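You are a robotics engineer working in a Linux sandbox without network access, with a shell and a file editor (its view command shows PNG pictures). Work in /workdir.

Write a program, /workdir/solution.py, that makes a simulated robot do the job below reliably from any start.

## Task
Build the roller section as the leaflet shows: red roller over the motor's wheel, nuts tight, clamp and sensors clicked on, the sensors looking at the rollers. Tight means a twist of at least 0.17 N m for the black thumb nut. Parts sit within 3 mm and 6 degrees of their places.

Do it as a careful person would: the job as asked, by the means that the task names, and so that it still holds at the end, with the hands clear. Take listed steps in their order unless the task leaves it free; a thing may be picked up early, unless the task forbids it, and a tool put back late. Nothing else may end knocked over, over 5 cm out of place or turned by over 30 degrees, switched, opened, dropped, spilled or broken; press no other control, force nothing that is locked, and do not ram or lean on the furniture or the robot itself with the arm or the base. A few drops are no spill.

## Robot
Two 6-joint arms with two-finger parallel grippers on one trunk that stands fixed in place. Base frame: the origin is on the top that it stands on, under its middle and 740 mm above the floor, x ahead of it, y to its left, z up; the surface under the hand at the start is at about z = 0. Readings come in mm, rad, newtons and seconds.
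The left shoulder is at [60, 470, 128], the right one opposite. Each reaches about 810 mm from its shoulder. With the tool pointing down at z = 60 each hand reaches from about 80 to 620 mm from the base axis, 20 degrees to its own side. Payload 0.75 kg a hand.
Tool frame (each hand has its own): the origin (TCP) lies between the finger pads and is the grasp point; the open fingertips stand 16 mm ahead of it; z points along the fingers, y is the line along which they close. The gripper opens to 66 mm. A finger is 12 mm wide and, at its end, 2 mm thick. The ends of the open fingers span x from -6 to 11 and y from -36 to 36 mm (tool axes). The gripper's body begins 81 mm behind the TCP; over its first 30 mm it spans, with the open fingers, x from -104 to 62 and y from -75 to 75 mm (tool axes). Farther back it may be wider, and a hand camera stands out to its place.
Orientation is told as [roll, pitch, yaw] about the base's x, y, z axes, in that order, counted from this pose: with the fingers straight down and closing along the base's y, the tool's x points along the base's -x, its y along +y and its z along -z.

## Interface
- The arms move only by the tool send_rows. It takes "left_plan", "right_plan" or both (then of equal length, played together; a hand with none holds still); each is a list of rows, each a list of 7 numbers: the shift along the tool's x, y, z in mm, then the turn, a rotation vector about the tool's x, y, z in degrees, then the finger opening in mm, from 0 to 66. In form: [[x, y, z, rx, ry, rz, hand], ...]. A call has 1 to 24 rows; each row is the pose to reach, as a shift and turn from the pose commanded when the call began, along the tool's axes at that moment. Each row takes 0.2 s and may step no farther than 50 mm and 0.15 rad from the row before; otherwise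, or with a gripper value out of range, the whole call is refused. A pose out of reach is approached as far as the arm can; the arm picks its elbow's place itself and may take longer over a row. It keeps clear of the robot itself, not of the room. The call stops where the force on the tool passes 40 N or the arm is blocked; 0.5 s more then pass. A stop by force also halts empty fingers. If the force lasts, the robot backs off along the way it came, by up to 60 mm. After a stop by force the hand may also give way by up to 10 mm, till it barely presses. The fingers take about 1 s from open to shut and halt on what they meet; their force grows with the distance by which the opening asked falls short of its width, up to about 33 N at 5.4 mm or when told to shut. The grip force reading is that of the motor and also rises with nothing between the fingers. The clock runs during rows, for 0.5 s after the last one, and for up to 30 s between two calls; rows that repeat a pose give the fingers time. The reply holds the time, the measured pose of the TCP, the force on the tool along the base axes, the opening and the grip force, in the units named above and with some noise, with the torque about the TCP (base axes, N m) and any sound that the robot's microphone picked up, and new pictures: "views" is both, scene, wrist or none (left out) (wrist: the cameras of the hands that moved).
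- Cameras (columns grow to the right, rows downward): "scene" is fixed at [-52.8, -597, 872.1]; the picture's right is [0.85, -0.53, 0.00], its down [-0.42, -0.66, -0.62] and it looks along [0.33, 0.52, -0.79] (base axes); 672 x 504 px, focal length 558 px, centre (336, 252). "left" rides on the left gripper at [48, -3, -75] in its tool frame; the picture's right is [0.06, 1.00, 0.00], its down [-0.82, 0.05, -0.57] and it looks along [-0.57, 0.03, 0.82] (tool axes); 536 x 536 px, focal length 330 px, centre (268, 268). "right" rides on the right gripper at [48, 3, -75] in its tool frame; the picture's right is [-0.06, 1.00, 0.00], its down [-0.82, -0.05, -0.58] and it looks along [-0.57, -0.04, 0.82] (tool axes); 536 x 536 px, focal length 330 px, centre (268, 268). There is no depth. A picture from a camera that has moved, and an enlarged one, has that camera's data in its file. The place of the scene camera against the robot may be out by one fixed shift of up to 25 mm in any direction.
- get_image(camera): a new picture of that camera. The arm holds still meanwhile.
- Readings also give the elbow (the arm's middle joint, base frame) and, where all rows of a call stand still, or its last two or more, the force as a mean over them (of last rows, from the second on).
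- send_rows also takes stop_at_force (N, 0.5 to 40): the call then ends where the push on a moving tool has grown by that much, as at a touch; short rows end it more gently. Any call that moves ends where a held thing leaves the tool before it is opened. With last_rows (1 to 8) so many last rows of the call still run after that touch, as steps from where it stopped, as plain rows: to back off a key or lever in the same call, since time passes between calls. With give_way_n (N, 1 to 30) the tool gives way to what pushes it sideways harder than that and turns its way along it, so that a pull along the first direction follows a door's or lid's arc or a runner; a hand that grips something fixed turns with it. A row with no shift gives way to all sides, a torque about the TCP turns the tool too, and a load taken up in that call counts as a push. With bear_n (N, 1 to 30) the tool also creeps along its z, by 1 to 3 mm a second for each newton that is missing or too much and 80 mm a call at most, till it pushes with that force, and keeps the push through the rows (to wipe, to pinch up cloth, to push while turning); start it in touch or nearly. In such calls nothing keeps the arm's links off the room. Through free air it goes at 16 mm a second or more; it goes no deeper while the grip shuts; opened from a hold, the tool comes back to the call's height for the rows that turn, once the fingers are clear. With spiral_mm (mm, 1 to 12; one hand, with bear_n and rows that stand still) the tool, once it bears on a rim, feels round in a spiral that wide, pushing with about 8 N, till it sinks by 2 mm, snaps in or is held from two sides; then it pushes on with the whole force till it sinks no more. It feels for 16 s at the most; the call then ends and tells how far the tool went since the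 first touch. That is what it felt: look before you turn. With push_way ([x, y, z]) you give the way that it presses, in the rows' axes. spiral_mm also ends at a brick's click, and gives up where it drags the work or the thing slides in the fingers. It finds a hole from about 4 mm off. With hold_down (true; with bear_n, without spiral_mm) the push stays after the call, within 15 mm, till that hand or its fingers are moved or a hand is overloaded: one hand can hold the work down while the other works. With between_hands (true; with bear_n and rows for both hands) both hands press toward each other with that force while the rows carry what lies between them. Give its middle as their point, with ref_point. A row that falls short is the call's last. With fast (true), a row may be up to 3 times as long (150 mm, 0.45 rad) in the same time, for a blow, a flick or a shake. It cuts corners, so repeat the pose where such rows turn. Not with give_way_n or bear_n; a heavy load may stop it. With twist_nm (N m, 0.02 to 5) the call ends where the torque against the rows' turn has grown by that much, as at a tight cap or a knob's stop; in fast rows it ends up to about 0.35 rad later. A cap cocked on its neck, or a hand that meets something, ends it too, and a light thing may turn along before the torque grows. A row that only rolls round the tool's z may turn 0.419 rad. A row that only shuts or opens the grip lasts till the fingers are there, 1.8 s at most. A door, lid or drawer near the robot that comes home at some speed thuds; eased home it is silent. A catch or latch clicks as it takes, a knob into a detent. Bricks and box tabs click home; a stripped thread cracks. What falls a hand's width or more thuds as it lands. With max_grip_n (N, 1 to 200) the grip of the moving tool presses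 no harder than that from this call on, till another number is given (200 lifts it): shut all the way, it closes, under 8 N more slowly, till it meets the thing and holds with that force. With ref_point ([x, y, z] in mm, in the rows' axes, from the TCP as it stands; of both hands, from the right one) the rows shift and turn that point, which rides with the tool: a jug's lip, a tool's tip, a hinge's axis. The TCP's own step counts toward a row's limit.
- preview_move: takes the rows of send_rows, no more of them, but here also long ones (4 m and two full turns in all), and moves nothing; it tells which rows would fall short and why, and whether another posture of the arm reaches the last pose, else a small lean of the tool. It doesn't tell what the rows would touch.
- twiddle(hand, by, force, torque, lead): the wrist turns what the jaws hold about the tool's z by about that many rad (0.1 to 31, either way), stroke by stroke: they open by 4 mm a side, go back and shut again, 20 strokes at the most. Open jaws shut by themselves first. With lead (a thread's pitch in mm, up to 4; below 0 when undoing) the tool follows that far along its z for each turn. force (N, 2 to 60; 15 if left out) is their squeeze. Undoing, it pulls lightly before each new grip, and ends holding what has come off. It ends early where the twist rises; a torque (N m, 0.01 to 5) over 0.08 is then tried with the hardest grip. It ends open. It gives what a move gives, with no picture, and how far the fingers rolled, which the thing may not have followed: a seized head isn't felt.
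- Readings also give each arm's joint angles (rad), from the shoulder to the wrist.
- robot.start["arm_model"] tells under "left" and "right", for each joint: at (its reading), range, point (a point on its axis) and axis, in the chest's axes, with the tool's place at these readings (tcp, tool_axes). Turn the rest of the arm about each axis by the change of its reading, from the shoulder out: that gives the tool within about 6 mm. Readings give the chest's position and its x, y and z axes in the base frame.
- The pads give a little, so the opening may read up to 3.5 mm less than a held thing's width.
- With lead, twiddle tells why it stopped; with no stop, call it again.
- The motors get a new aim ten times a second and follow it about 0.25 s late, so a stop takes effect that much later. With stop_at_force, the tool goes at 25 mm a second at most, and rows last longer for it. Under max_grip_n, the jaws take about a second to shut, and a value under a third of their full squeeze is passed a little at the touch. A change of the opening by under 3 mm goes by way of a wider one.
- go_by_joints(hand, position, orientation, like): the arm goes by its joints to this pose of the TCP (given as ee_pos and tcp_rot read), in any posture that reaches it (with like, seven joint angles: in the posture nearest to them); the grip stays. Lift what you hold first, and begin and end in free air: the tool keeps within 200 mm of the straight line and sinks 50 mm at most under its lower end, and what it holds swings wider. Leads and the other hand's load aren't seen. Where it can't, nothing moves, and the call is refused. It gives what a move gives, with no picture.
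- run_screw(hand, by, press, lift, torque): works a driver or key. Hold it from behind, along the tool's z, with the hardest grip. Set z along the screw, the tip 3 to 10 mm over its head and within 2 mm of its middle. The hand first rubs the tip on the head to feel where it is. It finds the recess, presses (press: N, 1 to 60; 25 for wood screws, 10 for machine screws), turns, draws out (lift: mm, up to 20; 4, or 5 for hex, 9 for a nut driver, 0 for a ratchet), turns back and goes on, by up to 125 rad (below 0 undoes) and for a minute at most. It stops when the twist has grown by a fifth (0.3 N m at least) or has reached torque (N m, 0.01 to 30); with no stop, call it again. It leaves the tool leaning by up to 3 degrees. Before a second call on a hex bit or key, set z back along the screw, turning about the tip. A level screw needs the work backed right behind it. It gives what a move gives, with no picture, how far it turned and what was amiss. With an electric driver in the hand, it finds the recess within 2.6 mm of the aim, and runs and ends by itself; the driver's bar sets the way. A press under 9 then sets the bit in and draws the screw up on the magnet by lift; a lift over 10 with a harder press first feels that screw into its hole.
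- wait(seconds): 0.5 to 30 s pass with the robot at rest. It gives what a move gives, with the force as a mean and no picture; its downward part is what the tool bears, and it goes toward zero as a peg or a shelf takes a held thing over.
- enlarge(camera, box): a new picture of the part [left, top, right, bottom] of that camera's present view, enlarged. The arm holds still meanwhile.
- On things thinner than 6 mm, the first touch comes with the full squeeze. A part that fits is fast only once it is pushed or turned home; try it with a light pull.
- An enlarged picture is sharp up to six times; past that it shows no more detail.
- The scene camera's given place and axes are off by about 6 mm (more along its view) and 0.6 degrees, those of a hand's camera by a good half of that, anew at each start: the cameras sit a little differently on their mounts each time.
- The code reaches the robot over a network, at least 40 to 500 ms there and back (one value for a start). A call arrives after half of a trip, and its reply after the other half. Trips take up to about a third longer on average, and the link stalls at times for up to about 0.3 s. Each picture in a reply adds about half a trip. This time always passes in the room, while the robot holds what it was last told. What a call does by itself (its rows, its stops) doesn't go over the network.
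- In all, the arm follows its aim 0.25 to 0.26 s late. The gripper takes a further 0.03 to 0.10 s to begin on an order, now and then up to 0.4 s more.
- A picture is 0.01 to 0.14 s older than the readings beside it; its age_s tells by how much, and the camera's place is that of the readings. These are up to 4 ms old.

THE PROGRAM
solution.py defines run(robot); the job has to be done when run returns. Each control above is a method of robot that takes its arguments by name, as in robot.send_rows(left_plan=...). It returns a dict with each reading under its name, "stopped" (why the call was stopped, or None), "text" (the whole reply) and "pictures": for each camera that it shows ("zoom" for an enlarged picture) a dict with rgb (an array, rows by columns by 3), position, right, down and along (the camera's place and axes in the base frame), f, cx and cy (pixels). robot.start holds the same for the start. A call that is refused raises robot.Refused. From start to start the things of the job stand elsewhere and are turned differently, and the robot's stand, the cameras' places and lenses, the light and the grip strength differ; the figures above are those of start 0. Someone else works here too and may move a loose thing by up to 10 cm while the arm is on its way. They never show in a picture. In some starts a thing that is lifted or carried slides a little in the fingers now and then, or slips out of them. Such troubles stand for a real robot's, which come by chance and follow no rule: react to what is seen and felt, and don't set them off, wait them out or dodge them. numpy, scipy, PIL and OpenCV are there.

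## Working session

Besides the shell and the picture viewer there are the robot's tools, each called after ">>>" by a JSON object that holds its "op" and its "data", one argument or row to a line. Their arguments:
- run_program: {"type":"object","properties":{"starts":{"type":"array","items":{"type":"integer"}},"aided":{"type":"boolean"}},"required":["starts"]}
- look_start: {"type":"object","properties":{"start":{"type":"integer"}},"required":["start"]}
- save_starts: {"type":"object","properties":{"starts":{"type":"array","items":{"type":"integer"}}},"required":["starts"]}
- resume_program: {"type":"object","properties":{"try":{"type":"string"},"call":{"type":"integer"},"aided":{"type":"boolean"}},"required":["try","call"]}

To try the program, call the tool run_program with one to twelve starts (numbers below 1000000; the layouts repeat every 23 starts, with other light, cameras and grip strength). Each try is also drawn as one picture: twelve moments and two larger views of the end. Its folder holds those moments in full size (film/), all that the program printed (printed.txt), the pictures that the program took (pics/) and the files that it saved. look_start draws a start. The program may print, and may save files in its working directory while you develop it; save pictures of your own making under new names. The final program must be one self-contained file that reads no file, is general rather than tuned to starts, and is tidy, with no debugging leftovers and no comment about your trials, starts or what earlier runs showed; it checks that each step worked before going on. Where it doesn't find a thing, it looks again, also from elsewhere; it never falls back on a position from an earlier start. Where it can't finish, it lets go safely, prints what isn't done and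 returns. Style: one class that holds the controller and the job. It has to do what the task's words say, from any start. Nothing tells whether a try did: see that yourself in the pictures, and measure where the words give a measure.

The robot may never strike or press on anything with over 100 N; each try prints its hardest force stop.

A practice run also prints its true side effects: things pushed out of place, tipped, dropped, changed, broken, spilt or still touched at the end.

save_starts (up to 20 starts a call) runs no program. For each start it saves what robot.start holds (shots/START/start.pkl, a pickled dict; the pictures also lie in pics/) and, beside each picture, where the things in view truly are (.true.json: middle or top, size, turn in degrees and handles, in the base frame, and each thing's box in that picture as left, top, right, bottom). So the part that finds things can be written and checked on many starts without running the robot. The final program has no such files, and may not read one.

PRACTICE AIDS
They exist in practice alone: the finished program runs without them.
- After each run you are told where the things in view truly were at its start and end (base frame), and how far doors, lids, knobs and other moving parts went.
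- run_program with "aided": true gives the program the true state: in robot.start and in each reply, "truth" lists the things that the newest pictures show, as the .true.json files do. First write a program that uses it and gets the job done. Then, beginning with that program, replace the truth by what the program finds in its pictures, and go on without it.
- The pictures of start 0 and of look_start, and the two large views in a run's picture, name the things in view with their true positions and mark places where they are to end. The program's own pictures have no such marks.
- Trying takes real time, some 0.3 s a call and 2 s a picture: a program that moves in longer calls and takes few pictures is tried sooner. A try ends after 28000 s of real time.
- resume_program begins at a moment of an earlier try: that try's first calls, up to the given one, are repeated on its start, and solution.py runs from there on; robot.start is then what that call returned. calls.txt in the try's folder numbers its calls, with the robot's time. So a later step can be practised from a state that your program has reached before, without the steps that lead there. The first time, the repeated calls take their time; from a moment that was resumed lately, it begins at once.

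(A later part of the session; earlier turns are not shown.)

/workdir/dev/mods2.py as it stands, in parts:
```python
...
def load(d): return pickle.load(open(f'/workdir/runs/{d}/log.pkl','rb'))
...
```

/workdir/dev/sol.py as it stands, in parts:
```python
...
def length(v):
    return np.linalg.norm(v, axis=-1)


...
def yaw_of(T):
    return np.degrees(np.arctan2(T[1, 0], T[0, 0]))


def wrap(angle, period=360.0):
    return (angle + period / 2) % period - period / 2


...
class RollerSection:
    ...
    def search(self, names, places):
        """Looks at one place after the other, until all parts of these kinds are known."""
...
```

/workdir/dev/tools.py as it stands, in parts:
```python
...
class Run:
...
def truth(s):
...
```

```bash
cd /workdir/runs/018_start0; python - <<'EOF'
import pickle,re
out=pickle.load(open('zone.pkl','rb'))
tab={}
for az,tilt,yaw,z,t,qs in out:
    m=re.search(r'row (\d+): ([^;]*);',t)
    if m: k=int(m.group(1)); s='%3d%s'%(240-10*k,'' if 'body' in m.group(2) else '*'); q=qs[k-1]
    else: s='ok '; q=qs[-1]
    tab.setdefault((az,tilt,z),[]).append(s+(' (%.1f %.1f %.1f)'%(q[1],q[2],q[4]) if q is not None else ''))
print('yaw 0 45 90 -45 -90 135 160')
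for k,v in tab.items(): print(k,' '.join(v))
EOF
cd /workdir/dev; python - <<'EOF'
from tools import *
for s in range(23):
    print(s,[(n,int(length(T[:2,3]-(60,-470*(1 if T[1,3]<0 else -1)))),int(wrap(yaw_of(T)-np.degrees(np.arctan2(T[1,3]+470*(1 if T[1,3]<0 else -1),T[0,3]-60)),180))) for n,T in truth(s) if length(T[:2,3]-(60,-470*(1 if T[1,3]<0 else -1)))<190],end='; ')
EOF
```

```text
yaw 0 45 90 -45 -90 135 160
(10, 0, 25) 130 (-0.5 2.8 0.9) 170 (-0.4 2.7 0.8) 170 (-0.4 2.7 0.8) 160 (-0.4 2.7 0.8) 170 (-0.4 2.7 0.8) 160 (-0.4 2.7 0.8) 140 (-0.5 2.8 0.9)
(10, 0, 90) 110 (-0.8 2.7 1.3) 140 (-0.7 2.6 1.2) 140 (-0.7 2.6 1.2) 130 (-0.7 2.6 1.2) 140 (-0.7 2.6 1.2) 130 (-0.7 2.6 1.2) 120 (-0.8 2.7 1.2)
(10, 15, 25) 120 (-0.3 2.7 1.0) 150 (-0.2 2.6 1.0) 150 (-0.2 2.6 1.0) 140 (-0.3 2.6 1.0) 150 (-0.2 2.6 1.0) 140 (-0.3 2.6 1.0) 130 (-0.3 2.7 1.0)
(10, 15, 90) 120 (-0.5 2.6 1.4) 140 (-0.4 2.5 1.3) 140 (-0.4 2.5 1.3) 130 (-0.5 2.5 1.4) 140 (-0.4 2.5 1.3) 130 (-0.5 2.5 1.4) 120 (-0.5 2.6 1.4)
(10, 30, 25) 110 (-0.1 2.6 1.2) 140 (-0.0 2.5 1.2) 140 (-0.0 2.5 1.2) 130 (-0.1 2.5 1.2) 140 (-0.0 2.5 1.2) 130 (-0.1 2.5 1.2) 120 (-0.1 2.6 1.2)
(10, 30, 90) 120 (-0.3 2.5 1.5) ok  (-0.4 2.5 1.5) 100 (-0.4 2.5 1.5) 120 (-0.3 2.5 1.5) 100 (-0.4 2.5 1.5) 120 (-0.3 2.5 1.5) 120 (-0.3 2.5 1.5)
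(60, 0, 25) 130 (-0.5 2.8 0.9) 150 (-0.4 2.7 0.8) 170 (-0.4 2.7 0.8) 170 (-0.4 2.7 0.8) 170 (-0.4 2.7 0.8) 230* (-0.1 2.5 0.8) 230* (-0.1 2.5 0.8)
(60, 0, 90) 110 (-0.8 2.7 1.3) 130 (-0.7 2.6 1.2) 140 (-0.7 2.6 1.2) 140 (-0.7 2.6 1.2) 140 (-0.7 2.6 1.2) 230* (-0.3 2.4 1.1) 230* (-0.3 2.4 1.1)
(60, 15, 25) 120 (-0.3 2.7 1.0) 140 (-0.3 2.6 1.0) 150 (-0.2 2.6 1.0) 150 (-0.2 2.6 1.0) 150 (-0.2 2.6 1.0) 230* (0.0 2.3 1.1) 230* (0.0 2.3 1.1)
(60, 15, 90) 120 (-0.5 2.6 1.4) 130 (-0.5 2.5 1.4) 140 (-0.4 2.5 1.3) 140 (-0.4 2.5 1.3) 140 (-0.4 2.5 1.3) 230* (-0.1 2.2 1.3) 230* (-0.1 2.2 1.3)
(60, 30, 25) 110 (-0.1 2.6 1.2) 130 (-0.1 2.5 1.2) 140 (-0.0 2.5 1.2) 140 (-0.0 2.5 1.2) 140 (-0.0 2.5 1.2) 230* (0.2 2.2 1.3) 230* (0.2 2.2 1.3)
(60, 30, 90) 120 (-0.3 2.5 1.5) 120 (-0.3 2.5 1.5) 100 (-0.4 2.5 1.5) ok  (-0.4 2.5 1.5) 100 (-0.4 2.5 1.5) 230* (0.1 2.1 1.5) 230* (0.1 2.1 1.5)
0 [('steel roller', 186, 77), ('steel roller', 182, -86), ('clamp', 174, 38)]; 1 [('steel roller', 156, -80), ('steel roller', 172, -63)]; 2 [('steel roller', 182, -77)]; 3 [('steel roller', 186, -51)]; 4 [('steel roller', 183, -82)]; 5 [('steel roller', 172, -66)]; 6 [('steel roller', 188, 75), ('steel roller', 181, -89)]; 7 []; 8 [('steel roller', 150, 80), ('steel roller', 151, -80), ('steel roller', 167, -62), ('clamp', 138, 68)]; 9 [('steel roller', 172, 70), ('steel roller', 163, 87), ('steel roller', 169, -75), ('clamp', 150, 70)]; 10 [('steel roller', 141, -63), ('steel roller', 169, -48), ('clamp', 132, 3)]; 11 [('steel roller', 156, -74), ('steel roller', 176, -58), ('clamp', 183, 18)]; 12 [('steel roller', 139, 87), ('steel roller', 144, -72), ('steel roller', 166, -56)]; 13 [('steel roller', 186, 82), ('clamp', 151, 60)]; 14 [('steel roller', 156, -84), ('steel roller', 169, -66), ('clamp', 159,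 55)]; 15 [('steel roller', 171, -69)]; 16 [('steel roller', 137, -86), ('steel roller', 148, -66), ('steel roller', 175, -51)]; 17 [('steel roller', 148, -29), ('clamp', 141, 46)]; 18 [('steel roller', 157, -44)]; 19 [('steel roller', 153, -72), ('steel roller', 175, -56)]; 20 [('steel roller', 159, -65), ('steel roller', 184, -51), ('clamp', 182, -84)]; 21 [('steel roller', 159, 84), ('steel roller', 162, -77), ('steel roller', 179, -62)]; 22 [('steel roller', 142, -44), ('steel roller', 181, -33)]; 
```

```bash
cd /workdir/runs; grep -c "out of reach" 017_start*/dev.txt; awk '/survey/,/==== step 0/' 017_start3/dev.txt | grep "roller" | cut -c1-150 | head -30; cd ../dev; python - <<'EOF'
from tools import *
r=Run('017_start3'); print([n for n in sorted(r.files) if n<100])
EOF
```

```text
017_start0/dev.txt:0
017_start11/dev.txt:0
017_start12/dev.txt:0
017_start13/dev.txt:54
017_start3/dev.txt:0
017_start8/dev.txt:44
   pic [45] r steel roller sup 0.02 n 36 move [-3.34 3.41 -0.77 | 0.02 0.02 2.25] sd [0.70 1.43 2.02 | 0.26 0.26 1.43] sw -0.0 
   pic [47] r red roller sup 0.23 n 28 move [-2.55 -0.33 1.61 | -0.03 0.05 1.93] sd [1.20 0.61 1.77 | 0.27 0.26 0.59] sw 0.1 
   pic [49] r steel roller sup 0.14 n 30 move [1.62 -1.28 0.54 | -0.02 -0.02 1.12] sd [0.87 1.86 2.01 | 0.27 0.28 1.73] sw 0.1 
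   pic [49] r steel roller sup 0.32 n 47 move [1.16 -3.42 0.71 | -0.03 0.00 -0.35] sd [1.41 0.54 1.95 | 0.28 0.26 0.56] sw 1.2 
   pic [54] l red roller sup 0.40 n 30 move [-5.70 4.96 0.94 | 0.05 0.09 7.25] sd [1.05 0.37 2.07 | 0.26 0.27 0.64] sw 0.0 
   pic [58] l red roller sup 0.87 n 37 move [0.25 0.92 -1.35 | 0.03 0.01 -2.86] sd [0.33 0.51 1.64 | 0.27 0.27 0.25] sw -1.0 
   pic [60] l steel roller sup 0.26 n 21 move [-1.43 -1.78 0.80 | -0.04 -0.00 5.35] sd [0.87 2.03 1.95 | 0.28 0.26 0.72] sw -0.2 
   pic [64] l steel roller sup 0.26 n 26 move [-1.80 -2.95 0.57 | -0.03 0.01 6.91] sd [0.63 1.41 2.01 | 0.27 0.29 0.73] sw 0.3 
   pic [72] l steel roller sup 0.10 n 14 move [5.81 2.61 -0.03 | 0.00 -0.04 2.84] sd [1.07 2.75 2.11 | 0.28 0.27 0.81] sw -0.4 
   pic [72] l steel roller sup 0.15 n 16 move [7.22 1.15 0.16 | 0.00 -0.05 -0.25] sd [0.65 2.70 2.00 | 0.28 0.27 1.11] sw -0.1 
   pic [74] l steel roller sup 0.27 n 27 move [-0.54 0.30 -0.14 | 0.02 0.01 -3.76] sd [1.91 1.41 1.96 | 0.26 0.26 1.11] sw -0.0 
   pic [76] l steel roller sup 0.11 n 16 move [1.81 -1.62 0.35 | -0.02 -0.02 2.22] sd [1.52 0.83 2.02 | 0.27 0.27 1.96] sw -0.1 
   pic [84] r steel roller sup 0.01 n 26 move [-3.85 -3.30 0.13 | -0.03 0.03 -0.16] sd [1.38 1.92 2.18 | 0.29 0.29 2.64] sw 0.0 
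   pic [88] r steel roller sup 0.10 n 33 move [3.97 -3.21 -0.13 | -0.01 -0.02 1.77] sd [1.29 1.86 1.98 | 0.27 0.27 0.97] sw 0.1 
   pic [93] r steel roller sup 0.31 n 22 move [1.91 -0.79 0.80 | 0.00 -0.03 -4.36] sd [1.93 0.89 1.95 | 0.26 0.26 1.08] sw 0.0 
   pic [93] r steel roller sup 0.25 n 20 move [1.04 0.44 0.07 | -0.00 -0.01 1.25] sd [0.36 2.29 1.94 | 0.26 0.26 0.78] sw 0.4 
   pic [93] r steel roller sup 0.02 n 15 move [-1.44 0.53 0.21 | 0.00 0.01 0.23] sd [1.82 2.05 1.99 | 0.26 0.26 3.91] sw -0.0 
   pic [95] r steel roller sup 0.21 n 29 move [-2.36 -3.01 0.98 | -0.05 0.04 -2.28] sd [1.78 1.11 1.89 | 0.27 0.27 1.81] sw -0.2 
   pic [98] r steel roller sup 0.33 n 49 move [11.78 -0.36 -0.96 | -0.02 -0.09 0.11] sd [0.56 2.30 2.08 | 0.28 0.27 0.38] sw -0.0 
[5, 7, 9, 11, 13, 15, 19, 21, 24, 27, 29, 31, 33, 35, 38, 40, 43, 45, 47, 49, 51, 54, 56, 58, 60, 62, 64, 66, 69, 72, 74, 76, 79, 82, 84, 86, 88, 91, 93, 95, 98]
```

```bash
cd /workdir/src; wc -l *.py; cat a_geometry.py ab_models.py
```

```text
  254 a_geometry.py
  144 ab_models.py
  199 b_vision.py
  105 bb_spot.py
    9 build.py
  176 c1_belief.py
  206 c2_move.py
   84 c3_find.py
  287 c4_job.py
   97 experiments.py
  101 hook.py
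 1662 total
"""Builds the roller section with two arms, guided by the hand cameras.

Every part is a small set of convex solids. Parts are found by colour and located by fitting their
edges. One Kalman filter ties the parts, the plate, the camera mounts and the arms' joint errors
together, and the arms are servoed through their joint friction to the poses that it gives.
Lengths are in mm.
"""
import functools
import itertools
from types import SimpleNamespace as Bag

import cv2
import numpy as np
from scipy.linalg import block_diag
from scipy.spatial import ConvexHull
from scipy.spatial.transform import Rotation

cv2.setNumThreads(1)

UP = np.array([0.0, 0.0, 1.0])
TOOL_DOWN = np.diag([-1.0, 1.0, -1.0])


# ---------------------------------------------------------------------------------------- poses
def pose(at=(0, 0, 0), turn=None):
    """A 4x4 pose from a position and a rotation matrix."""
    T = np.eye(4)
    T[:3, 3] = at
    if turn is not None:
        T[:3, :3] = turn
    return T


def rot(vector):
    return cv2.Rodrigues(np.array(vector, float))[0]


def turned(x=0.0, y=0.0, z=0.0):
    """A pure turn: degrees about x, then y, then z."""
    return pose(turn=Rotation.from_euler("xyz", (x, y, z), degrees=True).as_matrix())


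def flat(x, y, z=0.0, yaw=0.0):
    return pose((x, y, z), rot(UP * np.radians(yaw)))


def raised(T, height):
    return pose(UP * height) @ T


def inv(T):
    return pose(-T[:3, :3].T @ T[:3, 3], T[:3, :3].T)


def put(T, points):
    return np.asarray(points, float) @ T[:3, :3].T + T[:3, 3]


def step(vector):
    """A pose from a shift and a rotation vector."""
    return pose(vector[:3], rot(vector[3:]))


def six(T):
    return np.r_[T[:3, 3], Rotation.from_matrix(T[:3, :3]).as_rotvec()]


def between(A, B):
    """The shift and the rotation vector, in base axes, that lead from pose A to pose B."""
    return six(pose(B[:3, 3] - A[:3, 3], B[:3, :3] @ A[:3, :3].T))


def skew(v):
    return np.array([[0, -v[2], v[1]], [v[2], 0, -v[0]], [-v[1], v[0], 0]])


def adjoint(T):
    """Carries a small step in T's own axes over to the axes that T is given in."""
    R = T[:3, :3]
    return np.block([[R, skew(T[:3, 3]) @ R], [np.zeros((3, 3)), R]])


def spread(mm, degrees):
    """Covariance of a small step with these standard deviations."""
    return np.diag(np.r_[np.ones(3) * mm, np.radians(np.ones(3) * degrees)] ** 2)


def level_spread(T, mm, degrees):
    """Covariance, in T's own axes, of a step whose standard deviations are told in base axes."""
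    A = adjoint(pose(turn=T[:3, :3].T))
    return A @ spread(mm, degrees) @ A.T


def length(v):
    return np.linalg.norm(v, axis=-1)


def unit(v):
    return v / (length(v)[..., None] + 1e-12)


def yaw_of(T):
    return np.degrees(np.arctan2(T[1, 0], T[0, 0]))


def wrap(angle, period=360.0):
    return (angle + period / 2) % period - period / 2


# ----------------------------------------------------------------------------------------- arms
JOINTS = [0, 1, 3, 4, 5, 6]
SHOULDER, ELBOW, ROLL = 1, 2, 5


def read_chain(start, side):
    """An arm's joint axes in the base frame."""
    model = start["arm_model"][side]
    square = lambda axes: Rotation.from_matrix(np.array(axes, float).T).as_matrix()
    chest = pose(start["chest position"], square(start["chest axes"]))
    at, point, axis, limits = (np.array(model[key], float)[JOINTS] for key in ("at", "point", "axis", "range"))
    return Bag(at=at, point=put(chest, point), axis=unit(axis @ chest[:3, :3].T), limits=limits,
               tool=chest @ pose(model["tcp"], square(model["tool_axes"])))


def forward(chain, q):
    """The tool's pose, its Jacobian, and a point on each joint's axis."""
    R, shift, axes, points = np.eye(3), np.zeros(3), np.empty((6, 3)), np.empty((6, 3))
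    for j in range(6):
        axes[j], points[j] = R @ chain.axis[j], R @ chain.point[j] + shift
        R = R @ rot(chain.axis[j] * (q[j] - chain.at[j]))
        shift = points[j] - R @ chain.point[j]
    T = pose(shift, R) @ chain.tool
    return T, np.vstack([np.cross(axes, T[:3, 3] - points).T, axes.T]), points


def backward(chain, T, q):
    """Joint angles near q that give this pose, or None."""
    for _ in range(40):
        now, J, _ = forward(chain, q)
        miss = between(now, T)
        if length(miss[:3]) < 1e-3 and length(miss[3:]) < 1e-5:
            return q
        change = np.linalg.lstsq(J, miss, rcond=None)[0]
        q = q + change * min(1.0, 0.4 / np.abs(change).max())
        if q[ELBOW] < 0.2:
            return None
    return None


def weight_torques(chain, q, payload=0.0):
    """The rough torque (N m) that the arm's weight and a payload (kg) put on each joint."""
    T, J, p = forward(chain, q)
    masses = ((0.8, (p[1] + p[2]) / 2, 2), (0.8, (p[2] + p[4]) / 2, 3), (0.9, (p[4] + T[:3, 3]) / 2, 5),
              (payload, T[:3, 3], 5))
    torques = np.zeros(6)
    for mass, at, borne_by in masses:
        torques[:borne_by] += (np.cross(at - p, -9.81e-3 * mass * UP) * J[3:].T).sum(1)[:borne_by]
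    return torques


# --------------------------------------------------------------------------------------- solids
COLOURS = dict(mat=(35, 82, 103), plate=(192, 187, 182), pink=(150, 60, 78), green=(104, 136, 72),
               navy=(32, 36, 72), grey=(66, 66, 68), steel=(140, 142, 144), gear=(114, 115, 117),
               black=(34, 34, 34), red=(148, 51, 58), purple=(115, 106, 146), yellow=(164, 144, 58),
               blue=(52, 84, 130), white=(200, 198, 198), cap=(91, 84, 86), tray=(60, 60, 62),
               hole=(36, 36, 36), bore=(14, 14, 14), hidden=(33, 33, 33))
PAINT = {name: k for k, name in enumerate(COLOURS)}
OPPONENT = np.array([[0.33, 0.33, 0.33], [0.7, -0.7, 0.0], [0.4, 0.4, -0.8]])
TINT = np.log(np.array(list(COLOURS.values()), float) + 12) @ OPPONENT.T


def hull(paint, corners, edges=(), rounding=0.0):
    """A convex solid; its edges are pairs of corner numbers."""
    corners = np.array(corners, float)
    planes = np.unique(np.round(ConvexHull(corners).equations, 6), axis=0)
    return Bag(paint=PAINT[paint], corners=corners, planes=planes, edges=list(edges), rounding=rounding, radius=None)


def prism(paint, outline, low, high, axis=2, rounding=0.0):
    """A convex outline drawn out from low to high along an axis."""
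    n = len(outline)
    corners = [np.insert(np.array(p, float), axis, h) for h in (low, high) for p in outline]
    edges = [(a + k, a + (k + 1) % n) for a in (0, n) for k in range(n)] + [(k, k + n) for k in range(n)]
    return hull(paint, corners, edges, rounding)


def box(paint, x0, x1, y0, y1, z0, z1, rounding=0.0):
    return prism(paint, [(x0, y0), (x1, y0), (x1, y1), (x0, y1)], z0, z1, 2, rounding)


def rod(paint, a, b, radius, rounding=0.0):
    a, b = np.array(a, float), np.array(b, float)
    axis = unit(b - a)
    u = unit(np.cross(axis, (0.3, 0.5, 0.8)))
    v = np.cross(axis, u)
    angles = np.arange(12)[:, None] * np.pi / 6
    ring = 1.02 * radius * (np.cos(angles) * u + np.sin(angles) * v)
    return Bag(paint=PAINT[paint], corners=np.vstack([a + ring, b + ring]), a=a, b=b, axis=axis, u=u, v=v,
               radius=radius, rounding=rounding)


def moved(solid, T):
    """A copy of a solid at another pose."""
    copy = Bag(**vars(solid))
    copy.corners = put(T, solid.corners)
    if solid.radius is None:
        copy.planes = solid.planes @ inv(T)
    else:
        copy.a, copy.b = put(T, [solid.a, solid.b])
        copy.axis, copy.u, copy.v = np.array([solid.axis, solid.u, solid.v]) @ T[:3, :3].T
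    return copy


def edge_runs(s):
    """For each edge of a solid: its length, and a function from a fraction of it to point, way and two normals."""
    if s.radius is None:
        for i, j in s.edges:
            a, b = s.corners[i], s.corners[j]
            off = np.abs(s.planes @ np.r_[a, 1]) + np.abs(s.planes @ np.r_[b, 1])
            first, second = s.planes[np.argsort(off)[:2], :3]
            way, span = unit(b - a), length(b - a) - 1.0 - s.rounding
            yield span, lambda t: ((a + b) / 2 + (t - 0.5) * span * way, way, first, second)
    else:
        out = lambda t: np.cos(2 * np.pi * t) * s.u + np.sin(2 * np.pi * t) * s.v
        for end, normal in ((s.a, -s.axis), (s.b, s.axis)):
            yield 2 * np.pi * s.radius, lambda t: (end + s.radius * out(t), out(t + 0.25), out(t), normal)


def shape(solids, counts=None):
    """A rigid set of solids with points strewn along its edges."""
    rows, numbers = [np.zeros((0, 15))], []
    for k, s in enumerate(solids):
        for span, run in edge_runs(s):
            n = max(0, int(span / 0.5)) if counts is None else counts[len(numbers)]
            numbers.append(n)
            serial = np.arange(n)[:, None]
            columns = run((serial + 0.5) / max(n, 1)) + (k, serial - n // 2, s.rounding)
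            rows.append(np.hstack([column + np.zeros((n, 1)) for column in columns]))
    return Bag(solids=solids, rows=np.vstack(rows), counts=numbers, corners=np.vstack([s.corners for s in solids]))


def clearance(solids, points):
    """About how far each of the points is from the solids."""
    least = np.full(len(points), np.inf)
    for s in solids:
        if s.radius is None:
            off = (points @ s.planes[:, :3].T + s.planes[:, 3]).max(1)
        else:
            h = (points - s.a) @ s.axis
            off = np.max([length(points - s.a - h[:, None] * s.axis) - s.radius, -h, h - length(s.b - s.a)], 0)
        least = np.minimum(least, off)
    return least


# ---------------------------------------------------------------------------------------- parts
# The plate's x runs along the roller section, its y points to the sensor posts and its top is at z = 0.
# A part's axes are those of the plate when it sits in its place.
PLATE_TOP = 13.0
WALL_TOP = 60.3
SLOTS = [38.0 * k - 95.0 for k in range(6)]


def hole(x, y, z, radius, paint="hole"):
    return rod(paint, (x, y, z - 0.1), (x, y, z + 0.02), radius)


def plate_solids():
    solids = [box("plate", -185, 185, -60, 80, -PLATE_TOP, 0, 0.8)]
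    for s, paint, edge in ((-1, "pink", -60), (1, "green", 80)):
        solids += [box(paint, -148, 148, 35 * s - 4, 35 * s + 4, -0.5, 0.03),
                   box("grey", 76 * s - 7, 76 * s + 7, 57, 71, 0, 58, 0.8),
                   box("grey", 76 * s - 4, 76 * s + 4, 60, 68, 58, 68, 0.8),
                   box("grey", 44.2 * s - 77.5, 44.2 * s - 74.5, -12, 12, 0, 5, 0.5),
                   box("grey", -77, -57, 15.2 * s - 1.5, 15.2 * s + 1.5, 0, 5, 0.5),
                   rod("steel", (-44.2, 18.1 * s, 0), (-44.2, 18.1 * s, 7.5), 1.9)]
        for e in (-1, 1):
            solids += [rod("steel", (160 * e, 35 * s, 0), (160 * e, 35 * s, 17), 2.8),
                       box("navy", 170.6 * e, 185.9 * e, edge - 8 * s, edge + 0.9 * s, -PLATE_TOP, 0.6, 0.8)]
    return solids


def motor_solids():
    return [box("green", -42, 42, -13.1, 13.1, 0, 4.5, 0.7), box("gear", -39.7, 3.5, -11.3, 11.3, 4.5, 32.7, 0.7),
            rod("steel", (3.5, 0, 17), (35.7, 0, 17), 12), rod("cap", (35.7, 0, 17), (40.7, 0, 17), 12, 1.0),
            rod("black", (-19, 14.4, 22.5), (-19, 21.5, 22.5), 16.8, 1.0),
            rod("pink", (-19, 21.4, 22.5), (-19, 21.6, 22.5), 9)]


def clamp_solids():
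    return [box("pink", -8, 8, -22, 22, 31, 35.5, 0.7)] + [box("pink", -8, 8, 14 * s, 22 * s, 0, 31, 0.7) for s in (-1, 1)]


def frame_solids(paint):
    floor = 49.3
    solids = [box(paint, -174, 174, -12, 12, 0, 5.5, 0.7), box(paint, -126, 126, -4, 4, 5.5, floor, 0.7)]
    for a, b in zip([-126] + [x + 3.5 for x in SLOTS], [x - 3.5 for x in SLOTS] + [126]):
        outline = [(a, floor), (b, floor), (b, WALL_TOP - 2), (b - 2, WALL_TOP), (a + 2, WALL_TOP), (a, WALL_TOP - 2)]
        solids.append(prism(paint, outline, -4, 4, 1, 0.7))
    solids += [rod("steel", (x, 0, WALL_TOP), (x, 0, 69), 2.5, 1.0) for x in (-116, -76, 76, 116)]
    return solids + [hole(x, 0, 5.5, 3.6) for x in (-160, 160)]


def nut_solids():
    angles = np.radians(np.arange(12) * 30 + 15)
    return [prism("black", 12.35 * np.c_[np.cos(angles), np.sin(angles)], 4, 15, 2, 0.7),
            rod("black", (0, 0, 0), (0, 0, 4), 7), hole(0, 0, 15, 3.35, "bore")]


def roller_solids(paint):
    return [rod(paint, (0, -27, 0), (0, 27, 0), 11, 1.0), rod("black", (0, -30, 0), (0, 30, 0), 5),
            rod("steel", (0, -40, 0), (0, 40, 0), 3)]


def rail_solids():
    return [box("purple", -105, 105, -6, 6, 0, 12, 0.7)] + [hole(x, 0, 12, 3) for x in (-76, 76)]


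def stop_solids():
    return [box("yellow", -7, 7, -43, 43, 0, 18, 0.7)] + [hole(0, y, 18, 3.2) for y in (-35, 35)]


def sensor_solids():
    return [box("blue", -13, 13, -9, 9, 0, 28, 0.8), prism("white", [(-8, 6), (0, -6), (8, 6)], 27.9, 28.03),
            rod("black", (-4, -9, 22), (-4, -15, 22), 2.5, 1.5), rod("steel", (4, -9, 22), (4, -15, 22), 2.5, 1.5)]


def fingers(opening, paint="hidden"):
    """Both fingers in the tool's axes."""
    solids = []
    for s in (-1, 1):
        corners = np.array([(7.8, 0.1, 16), (-2.1, 0.1, 16), (7.8, 2, 16), (-2.1, 2, 16),
                            (22.8, 25.8, -50), (-23.7, 5.6, -50), (21.7, 5.6, -50), (-23.7, 25.8, -50)])
        root = [(-24, -49), (19, -41), (26.5, -46), (29, -53), (23, -85), (-35, -85)]
        solids += [hull(paint, (corners + (0, opening / 2, 0)) * (1, s, 1), [(0, 1), (2, 4), (1, 5)]),
                   hull("hidden", [(x, s * (opening / 2 + y), z) for x, z in root for y in (5.5, 32)])]
    return shape(solids)


def kind(solids, paint, count, period, tip, across, width, rim, pegs=(0, 0), leans=(0,), spins=(0,), rest=0.0, click=False, pad=3.0):
    """What the job needs to know about one kind of part.

    paint: the colour to look for; period: the turn after which it looks the same; tip, across, width: where the
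    fingertips go, the axis that they close along and how wide it is there; rim: its height over its seat when it
    first touches; pegs: this point and its opposite must be in line then; leans, spins: the tilts that the hand may
    have about the closing line, and about the part's own y; rest: the height of its origin on the table.
    """
    grasps = [turned(y=spin) @ pose(tip + UP * 5 * abs(np.sin(np.radians(lean)))) @ turned(z=flip + 90 * (across == "x"))
              @ turned(y=lean) @ pose(turn=TOOL_DOWN) @ pose((-pad, 0, -FINGERTIP[2]))
              for flip in (0, 180) for lean in leans for spin in spins]
    turns = [turned(y=spin, z=yaw) for yaw in range(0, 360, period) for spin in spins]
    return Bag(model=shape(solids), paint=PAINT[paint], count=count, period=period, grasps=grasps, turns=turns, width=width,
               rim=rim, pegs=np.outer((-1, 1), np.r_[pegs, 0.0]), rest=rest, click=click)


FINGERTIP = np.array([3.0, 0.0, 16.0])
TILTS = (0, -8, 8, -16, 16, -24, 24, -32, 32)
PLATE = kind(plate_solids(), "plate", 1, 360, (0, 0, 0), "y", 0, 0, rest=PLATE_TOP)
TRAY = shape([box("tray", -25, 25, -42, 42, 0, 3.9)])
KINDS = {
    "pink frame": kind(frame_solids("pink"), "pink", 1, 180, (0, 0, 40), "y", 8, 17, (160, 0), TILTS),
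    "green frame": kind(frame_solids("green"), "green", 1, 180, (0, 0, 40), "y", 8, 17, (160, 0), TILTS),
    "rail": kind(rail_solids(), "purple", 2, 180, (0, 0, 3), "y", 12, 8.7, (76, 0), TILTS),
    "stop": kind(stop_solids(), "yellow", 2, 180, (0, 0, 5), "x", 14, 8.7, (0, 35), TILTS),
    "red roller": kind(roller_solids("red"), "red", 1, 180, (0, 0, -6), "x", 22, 13, (0, 35), spins=TILTS, rest=15),
    "clamp": kind(clamp_solids(), "pink", 1, 180, (0, 0, 18), "y", 44, 7.5, (0, 18), click=True),
    "sensor": kind(sensor_solids(), "white", 2, 360, (0, 0, 10), "x", 26, 10, (8, 0), TILTS[:5], click=True),
    "motor": kind(motor_solids(), "gear", 1, 360, (11, 0, 9), "y", 24, 5, (40, 0)),
    "steel roller": kind(roller_solids("steel"), "steel", 5, 180, (0, 0, -6), "x", 22, 13, (0, 35), spins=TILTS, rest=15),
    "nut": kind(nut_solids(), "black", 4, 30, (0, 0, 8), "y", 24, 11.5, pad=0.5),
}

# The leaflet's steps: the part, its seat on the plate, and the frames that carry it.
BOTH = ("pink frame", "green frame")
STEPS = ([("motor", flat(-76, 0), ()), ("clamp", flat(-44.2, 0), ()),
          ("green frame", flat(0, 35), ()), ("pink frame", flat(0, -35), ())]
         + [("nut", flat(x, y, 5.5), ()) for x in (160, -160) for y in (35, -35)]
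         + [("red roller" if x == SLOTS[0] else "steel roller", flat(x, 0, 52.3), BOTH) for x in SLOTS[::-1]]
         + [("rail", flat(0, 35, WALL_TOP), BOTH[1:]), ("rail", flat(0, -35, WALL_TOP), BOTH[:1])]
         + [("stop", flat(x, 0, WALL_TOP), BOTH) for x in (116, -116)]
         + [("sensor", flat(x, 64, 58), ()) for x in (76, -76)])

# The hands keep off the table, the walls, the leaflet's stand, the camera mast and the arms' feet.
KEEP_OFF = [box("mat", -200, 900, -900, 900, -50, 0), box("mat", 735, 900, -900, 900, 0, 900),
            box("mat", -200, 900, 625, 900, 0, 900), rod("mat", (0, 0, 0), (0, 0, 900), 55),
            prism("mat", [(503, 0), (640, 260), (700, 0)], -235, 235, 1)]
KEEP_OFF += [rod("mat", (60, y, 0), (60, y, top), radius) for y in (-470, 470) for top, radius in ((22, 105), (150, 65))]


def hand_points(opening):
    """Points on the outside of the gripper, in the tool's axes."""
    finger = [(x, s * (opening / 2 + y), z) for s in (-1, 1) for z in np.linspace(16, -50, 9)
              for x in (7.8 + 0.23 * (16 - z), 3, -2.1 - 0.33 * (16 - z)) for y in (0.5, 2 + 0.36 * (16 - z))]
    body = [(x * u, y * v, z) for x, y in ((25, 75), (62, 25), (104, 25)) for u in (-1, 1) for v in (-1, 1)
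            for z in (-78, -115, -150) if x * u < 100]
    return np.array(finger + body)
```

```bash
cd /workdir/src; cat b_vision.py bb_spot.py
```

```text
# ------------------------------------------------------------------------------------- pictures
def as_picture(raw):
    rgb = np.asarray(raw["rgb"])
    axes = Rotation.from_matrix(np.array([raw["right"], raw["down"], raw["along"]], float).T).as_matrix()
    return Bag(f=float(raw["f"]), centre=np.array([raw["cx"], raw["cy"]], float), size=np.array(rgb.shape[1::-1]),
               soft=cv2.GaussianBlur(rgb.astype(np.float32), (0, 0), 0.7), told=pose(raw["position"], axes))


def project(picture, points):
    """Pixel places of points that are given in camera axes."""
    return picture.f * points[..., :2] / np.maximum(points[..., 2:], 1e-3) + picture.centre


def rays(picture, pixels):
    pixels = np.asarray(pixels, float)
    return np.concatenate([(pixels - picture.centre) / picture.f, np.ones(pixels.shape[:-1] + (1,))], -1)


def pierce(s, origin, directions):
    """Where rays enter and leave a solid, and the normal where they enter."""
    if s.radius is None:
        slope = directions @ s.planes[:, :3].T
        t = -(s.planes[:, :3] @ origin + s.planes[:, 3]) / np.where(np.abs(slope) < 1e-9, 1e-9, slope)
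        enter = np.where(slope < -1e-9, t, -1e9)
        return enter.max(1), np.where(slope >= -1e-9, t, 1e9).min(1), s.planes[enter.argmax(1), :3]
    start = origin - s.a
    h, slope = start @ s.axis, directions @ s.axis + 1e-12
    o, d = start - h * s.axis, directions - slope[:, None] * s.axis
    a, b = (d * d).sum(1) + 1e-12, d @ o
    square = b * b - a * (o @ o - s.radius ** 2)
    root = np.sqrt(np.maximum(square, 0))
    side, ends = (-b - root) / a, np.array([-h / slope, (length(s.b - s.a) - h) / slope])
    face = np.where((side > ends.min(0))[:, None], (o + side[:, None] * d) / s.radius,
                    -np.sign(slope)[:, None] * s.axis)
    return np.maximum(side, ends.min(0)), np.where(square > 0, np.minimum((-b + root) / a, ends.max(0)), -1e9), face


def trace(scene, picture, pixels):
    """What each pixel's ray meets first: depth, paint, number of the solid, and surface normal."""
    directions = rays(picture, pixels)
    n = len(directions)
    depth, paint, solid, normal = np.full(n, 1e6), np.zeros(n, int), np.full(n, -1), np.zeros((n, 3))
    number = -1
    for model, T in scene:
        origin, local = inv(T)[:3, 3], directions @ T[:3, :3]
        for s in model.solids:
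            number += 1
            seen = put(T, s.corners)
            if seen[:, 2].max() < 1:
                continue
            i = np.arange(n)
            if seen[:, 2].min() > 1:
                uv = project(picture, seen)
                (u0, v0), (u1, v1), (u, v) = uv.min(0) - 2, uv.max(0) + 2, pixels.T
                i = np.flatnonzero((u > u0) & (u < u1) & (v > v0) & (v < v1))
            if len(i):
                near, far, face = pierce(s, origin, local[i])
                hit = (near < far) & (near > 0) & (near < depth[i])
                i = i[hit]
                depth[i], paint[i], solid[i], normal[i] = near[hit], s.paint, number, face[hit] @ T[:3, :3].T
    return depth, paint, solid, normal


def outline_rows(model, eye):
    """The edge points of a model, and those on the sides of its rods as seen from the eye."""
    rows = [model.rows]
    for k, s in enumerate(model.solids):
        if s.radius is None:
            continue
        off = eye - s.a - ((eye - s.a) @ s.axis) * s.axis
        n = int(round(length(s.b - s.a))) * 2 - 1
        if length(off) < 1.2 * s.radius or n < 2:
            continue
        cos, serial = s.radius / length(off), np.arange(n)[:, None]
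        for side in (-1, 1):
            out = cos * unit(off) + side * np.sqrt(1 - cos * cos) * np.cross(s.axis, unit(off))
            points = s.a + s.radius * out + (serial + 1) / (n + 1) * (s.b - s.a)
            rows.append(np.hstack([c + np.zeros((n, 1)) for c in (points, s.axis, out, out, k, serial - n // 2, 0)]))
    return np.vstack(rows)


def rounded(rows, eye):
    """Where edge points appear, given that the edges are rounded off."""
    points, ways, a, b = (rows[:, k:k + 3] for k in (0, 3, 6, 9))
    view = points - eye
    out = unit(np.cross(ways, view))
    out *= np.sign((out * (a + b)).sum(1))[:, None]
    crease = ((a * view).sum(1) * (b * view).sum(1) > 0)[:, None]
    return points + rows[:, 14:] * (np.where(crease, unit(a + b), out) - (a + b) / (1.001 + (a * b).sum(1))[:, None])


def visible_edges(picture, model, T, others, gap=5.0):
    """Points on the model's edges that this picture should show, with the paints on both sides."""
    eye = inv(T)[:3, 3]
    rows = outline_rows(model, eye)
    seen = put(T, rows[:, :3])
    uv = project(picture, seen)
    along = project(picture, seen + 0.5 * rows[:, 3:6] @ T[:3, :3].T) - uv
    every = np.maximum(1, np.round(gap / (length(along) + 1e-6)))
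    facing = np.minimum(*(((rows[:, :3] - eye) * rows[:, k:k + 3]).sum(1) for k in (6, 9))) < 0.5
    inside = (seen[:, 2] > 15) & (uv > 4).all(1) & (uv < picture.size - 4).all(1)
    i = np.flatnonzero(inside & facing & (rows[:, 13] % every == 0))
    far, across = seen[i, 2], unit(along[i]) @ np.array([[0, 1.0], [-1, 0]])
    probes = uv[i] + np.array([-2.5, -0.4, 0.4, 2.5])[:, None, None] * across
    hits = trace([(model, T)] + list(others), picture, probes.reshape(-1, 2))
    depth, paint, solid, normal = (a.reshape((4, len(i)) + a.shape[1:]) for a in hits)
    own = (solid[1:3] == rows[i, 12]).any(0)
    front = depth[1:3].min(0) > far - 1.5 - 8 * far / picture.f
    bent = (normal[1] * normal[2]).sum(1) < 0.6
    clear = (paint[0] == paint[1]) & (paint[2] == paint[3]) & (paint != PAINT["hidden"]).all(0)
    k = own & front & clear & ((paint[1] != paint[2]) | bent)
    points = rounded(rows[i[k]], eye)
    mine = (solid[1:3, k] >= 0) & (solid[1:3, k] < len(model.solids))
    return Bag(points=points, uv=project(picture, put(T, points)), across=across[k], before=paint[1][k],
               after=paint[2][k], outward=1.0 * mine[0] - mine[1], index=i[k])


def find_edges(picture, e, reach):
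    """Along each point's normal: where the best edges of the expected colours lie, and how good they are."""
    offsets = np.arange(-reach - 3, reach + 4, dtype=np.float32)
    along = e.across @ np.array([[0, 1.0], [-1, 0]])
    grid = (e.uv - 0.5)[:, None] + offsets[:, None] * e.across[:, None]
    line = sum(cv2.remap(picture.soft, (grid + t * along[:, None]).astype(np.float32), None, cv2.INTER_LINEAR,
                         borderMode=cv2.BORDER_REPLICATE) for t in (-1.5, 0, 1.5)) / 3
    slope = length((line[:, 2:] - line[:, :-2]) @ OPPONENT.T)
    left, middle, right = slope[:, 1:-3], slope[:, 2:-2], slope[:, 3:-1]
    peak = (middle >= left) & (middle > right)
    place = offsets[3:-3] + np.where(peak, 0.5 * (left - right) / np.minimum(left - 2 * middle + right, -1e-6), 0)
    tint, weights = np.log(line + 12) @ OPPONENT.T, np.array([0.6, 1, 1])
    change = tint[:, 5:-1] + tint[:, 6:] - tint[:, 1:-5] - tint[:, :-6]
    expected = (TINT[e.after] - TINT[e.before]) * weights
    agree = (unit(change * weights) * unit(expected)[:, None]).sum(2)
    sure = np.clip(length(expected) / 0.3, 0, 1)[:, None]
    match = sure * (0.05 + 0.95 * np.clip(agree, 0, 1) ** 2) + (1 - sure) * 0.5 * unit(change)[..., 0] ** 2
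    strength = (middle / (line[:, 3:-3].mean(2) + 40)) ** 2
    standing = 0.4 + 0.6 * middle / (middle.max(1, keepdims=True) + 1e-6)
    quality = peak * match * standing * strength / (strength + 0.06 ** 2)
    best = np.argsort(-quality, axis=1)[:, :5]
    e.offset, e.quality, e.sure = np.take_along_axis(place, best, 1), np.take_along_axis(quality, best, 1), sure[:, 0]


def gather(picture, model, T, others, cov, most):
    """Edge candidates, searched as far as the covariance asks for. A seventh slope lets the outline swell."""
    e = visible_edges(picture, model, T, others)
    if len(e.uv) < 3:
        return None
    seen = put(T, e.points)
    scale = picture.f / seen[:, 2:]
    pull = np.c_[e.across, -(e.across * seen[:, :2]).sum(1) / seen[:, 2]] * scale @ T[:3, :3]
    e.slopes = np.c_[pull, np.cross(e.points, pull), e.outward[:, None] * np.hypot(0.25, 0.1 * scale)]
    e.blur = np.hypot(0.5, 0.1 * scale[:, 0])
    doubt = np.sqrt(((e.slopes @ cov) * e.slopes).sum(1))
    find_edges(picture, e, int(np.clip(2.5 * np.percentile(doubt, 80) + 3, 4, most)))
    return e


def settle(e, steps, lean, information, widths):
    """Robust least squares from several starting steps at once, with a shrinking tolerance."""
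    outer = (e.slopes[:, :, None] * e.slopes[:, None]).reshape(-1, 49)
    worth = min(1.0, 60 / len(e.blur))
    for width in widths:
        tolerance = np.hypot(e.blur, width)
        miss = e.offset - (steps @ e.slopes.T)[..., None]
        belief = e.quality * np.exp(-0.5 * (miss / tolerance[:, None]) ** 2)
        total = belief.sum(2)
        weight = worth * total / (total + 0.15) / tolerance ** 2
        miss = (belief * miss).sum(2) / (total + 1e-9)
        normal = (weight @ outer).reshape(-1, 7, 7)
        pull = (weight * miss) @ e.slopes - (steps + lean) @ information
        steps = steps + np.linalg.solve(normal + information, pull[..., None])[..., 0]
    merit = worth * np.log(total + 0.15).sum(1) - 0.5 * (((steps + lean) @ information) * (steps + lean)).sum(1)
    k = merit.argmax()
    return steps[k], normal[k], total[k]


def fit(picture, model, guess, cov, others=(), search=None):
    """The pose of a model in camera axes, from its edges and a guess with this covariance.

    Its support is the share of the expected edges that were found; search narrows where they are sought.
    """
    T, information = guess, block_diag(np.linalg.inv(cov), 1)
    doubt = np.linalg.inv(information if search is None else information + block_diag(np.linalg.inv(search), 0))
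    draws = np.random.default_rng(0).standard_normal((40, 7))
    result = Bag(T=guess, cov=cov, support=0.0, count=0)
    for most, tries, rounds in ((40, 40, 9), (14, 8, 6), (6, 0, 2)):
        e = gather(picture, model, T, others, doubt, most)
        if e is None:
            break
        wide = np.sqrt(np.median(((e.slopes @ doubt) * e.slopes).sum(1)))
        starts = np.vstack([np.zeros(7), draws[:tries] @ np.linalg.cholesky(doubt).T])
        widths = np.r_[np.geomspace(np.clip(0.6 * wide, 0.6, 10), 0.5, rounds), 0, 0, 0]
        move, normal, total = settle(e, starts, np.r_[six(inv(guess) @ T), 0], information, widths)
        T, after = T @ step(move[:6]), np.linalg.inv(normal + information)
        doubt = doubt * 0.06 + after
        support = (e.sure * np.clip(total / 0.25, 0, 1)).sum() / (e.sure.sum() + 3)
        result = Bag(T=T, cov=after[:6, :6], support=support, count=int(e.sure.sum()), swell=move[6])
    return result


def likeness(picture):
    """For each paint, how well each pixel of the halved picture matches it (0 to 1). The mat is the reference."""
    tint = np.log(cv2.resize(picture.soft, None, fx=0.5, fy=0.5, interpolation=cv2.INTER_AREA) + 12) @ OPPONENT.T
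    teal = length((tint - TINT[PAINT["mat"]])[..., 1:]) < 0.25
    if teal.mean() > 0.02:
        tint -= (np.median(tint[teal], 0) - TINT[PAINT["mat"]]) * (0.6, 0.2, 0.8)
    tint, cost = tint.astype(np.float32), []
    for bright, *colour in TINT:
        depth, hue = np.hypot(*colour), np.arctan2(colour[1], colour[0])
        lighter = tint[..., 0] - bright
        deeper = tint[..., 1] * np.cos(hue) + tint[..., 2] * np.sin(hue) - depth * (1 + 0.4 * np.minimum(lighter, 0.3))
        aside = tint[..., 2] * np.cos(hue) - tint[..., 1] * np.sin(hue)
        cost.append((lighter / 0.38) ** 2 + (deeper / (0.05 + 0.2 * depth)) ** 2 + (aside / (0.05 + 0.04 * depth)) ** 2)
    cost = np.array(cost, np.float32)
    return np.exp(-(cost - np.minimum(cost.min(0), 9)) / 4)


def draw(canvas, outlines, values):
    for uv, value in zip(outlines, values):
        corners = np.round(16 * np.clip(uv - 0.5, -4e3, 4e3)).astype(np.int32)
        cv2.fillConvexPoly(canvas, cv2.convexHull(corners), value, shift=4)
    return canvas


def on_level(picture, camera, pixel, height):
    """The point at this height that a pixel shows."""
    ray = camera[:3, :3] @ rays(picture, pixel)
    return camera[:3, 3] + ray * (height - camera[2, 3]) / min(ray[2], -1e-3)


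def uncovered(picture, scene):
    """The pixels of the halved picture that none of these things cover."""
    seen = [put(T, s.corners) for model, T in scene for s in model.solids if s.paint != PAINT["tray"]]
    outlines = [project(picture, np.c_[c[:, :2], np.maximum(c[:, 2], 4)]) / 2 for c in seen if c[:, 2].max() > 4]
    return cv2.erode(draw(np.ones(picture.size[::-1] // 2, np.uint8), outlines, itertools.repeat(0)), np.ones((3, 3)))


def in_sight(picture, model, T, others):
    """The share of a model that the picture shows, with these other things about."""
    seen = put(T, model.rows[::max(1, len(model.rows) // 150), :3])
    uv = project(picture, seen)
    inside = (seen[:, 2] > 15) & (uv > 0).all(1) & (uv < picture.size).all(1)
    return (trace(others, picture, uv[inside])[0] > seen[inside, 2] - 6).sum() / len(seen)


def match_outline(picture, camera, free, kind, pixel, lies):
    """Of these ways to lie near a pixel, the one whose coloured outline matches best: its score, pose and pixel."""
    model, view = kind.model, inv(camera)
    middle = (model.corners.min(0) + model.corners.max(0)) / 2
    size = length(np.ptp(model.corners, axis=0)) * picture.f
    size /= put(view, on_level(picture, camera, pixel, put(lies[0], middle)[2]))[2]
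    scale = min(1.0, 56 / size)
    half = int(0.6 * size * scale) + 4
    room = half + int(0.35 * size * scale) + 2
    crop = np.array([[2 * scale, 0, 0], [0, 2 * scale, 0]]) + np.outer(room - 0.5 - (pixel - 1) * scale, (0, 0, 1))
    cut = lambda image: cv2.warpAffine(cv2.blur(image, (max(1, round(0.5 / scale)),) * 2), crop, (2 * room, 2 * room))
    maps = {p: cut((2 * picture.likeness[p] - 1) * free) for p in {s.paint for s in model.solids}}
    around = cut(picture.likeness[kind.paint] * free)
    best = -np.inf, None, None
    for lie in lies:
        centre = put(lie, middle)
        T = pose(on_level(picture, camera, pixel, centre[2]) - centre) @ lie
        solids = sorted(model.solids, key=lambda s: put(T, s.corners)[:, 2].max())
        outlines = [(project(picture, put(view @ T, s.corners)) - pixel) * scale + half for s in solids]
        drawn = draw(np.zeros((2 * half, 2 * half), np.uint8), outlines, [s.paint for s in solids])
        inside = (drawn > 0).astype(np.float32)
        ring = cv2.dilate(inside, np.ones((7, 7))) - cv2.dilate(inside, np.ones((3, 3)))
        score = sum(cv2.matchTemplate(image, (drawn == p).astype(np.float32), cv2.TM_CCORR) for p, image in maps.items())
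        score = score / (inside.sum() + 1) - cv2.matchTemplate(around, ring, cv2.TM_CCORR) / (ring.sum() + 1)
        _, top, _, at = cv2.minMaxLoc(score)
        if top > best[0]:
            found = pixel + (np.array(at) - (room - half)) / scale
            best = top, pose(on_level(picture, camera, found, centre[2]) - centre) @ lie, found
    return best


def spot(picture, camera, scene, kind, rests):
    """Rough poses of the things of this kind in a picture, the likeliest first; scene is what is known already."""
    if not hasattr(picture, "likeness"):
        picture.likeness = likeness(picture)
    free = uncovered(picture, scene)
    patch = np.sort(np.ptp(np.vstack([s.corners for s in kind.model.solids if s.paint == kind.paint]), axis=0))
    extent = np.sort(np.ptp(kind.model.corners, axis=0))
    blobs = ((picture.likeness[kind.paint] * free) > 0.55).astype(np.uint8)
    _, _, stats, centres = cv2.connectedComponentsWithStats(cv2.morphologyEx(blobs, cv2.MORPH_CLOSE, np.ones((3, 3))))
    yaw_step = min(15.0, 60 * extent[0] / extent[2] + 1)
    found = []
    for area, pixel in zip(stats[1:, 4], 2 * centres[1:] + 1):
        at = on_level(picture, camera, pixel, kind.rest + 10)
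        area *= (2 * put(inv(camera), at)[2] / picture.f) ** 2
        if not (on_table(at) and 0.08 * patch[1] * patch[2] < area < 3 * extent[1] * extent[2]):
            continue
        for rest in rests:
            lies = [flat(0, 0, 0, yaw) @ rest for yaw in np.arange(0, kind.period, yaw_step)]
            score, T, near = match_outline(picture, camera, free, kind, pixel, lies)
            if score > -0.1:
                lies = [flat(0, 0, 0, k * yaw_step / 2) @ pose(rest[:3, 3], T[:3, :3]) for k in (-2, -1, 0, 1, 2)]
                found.append(match_outline(picture, camera, free, kind, near, lies)[:2])
    return sorted((hit for hit in found if hit[0] > 0.0), key=lambda hit: -hit[0])


def on_table(at):
    return 40 < at[0] < 720 and abs(at[1]) < 640
```

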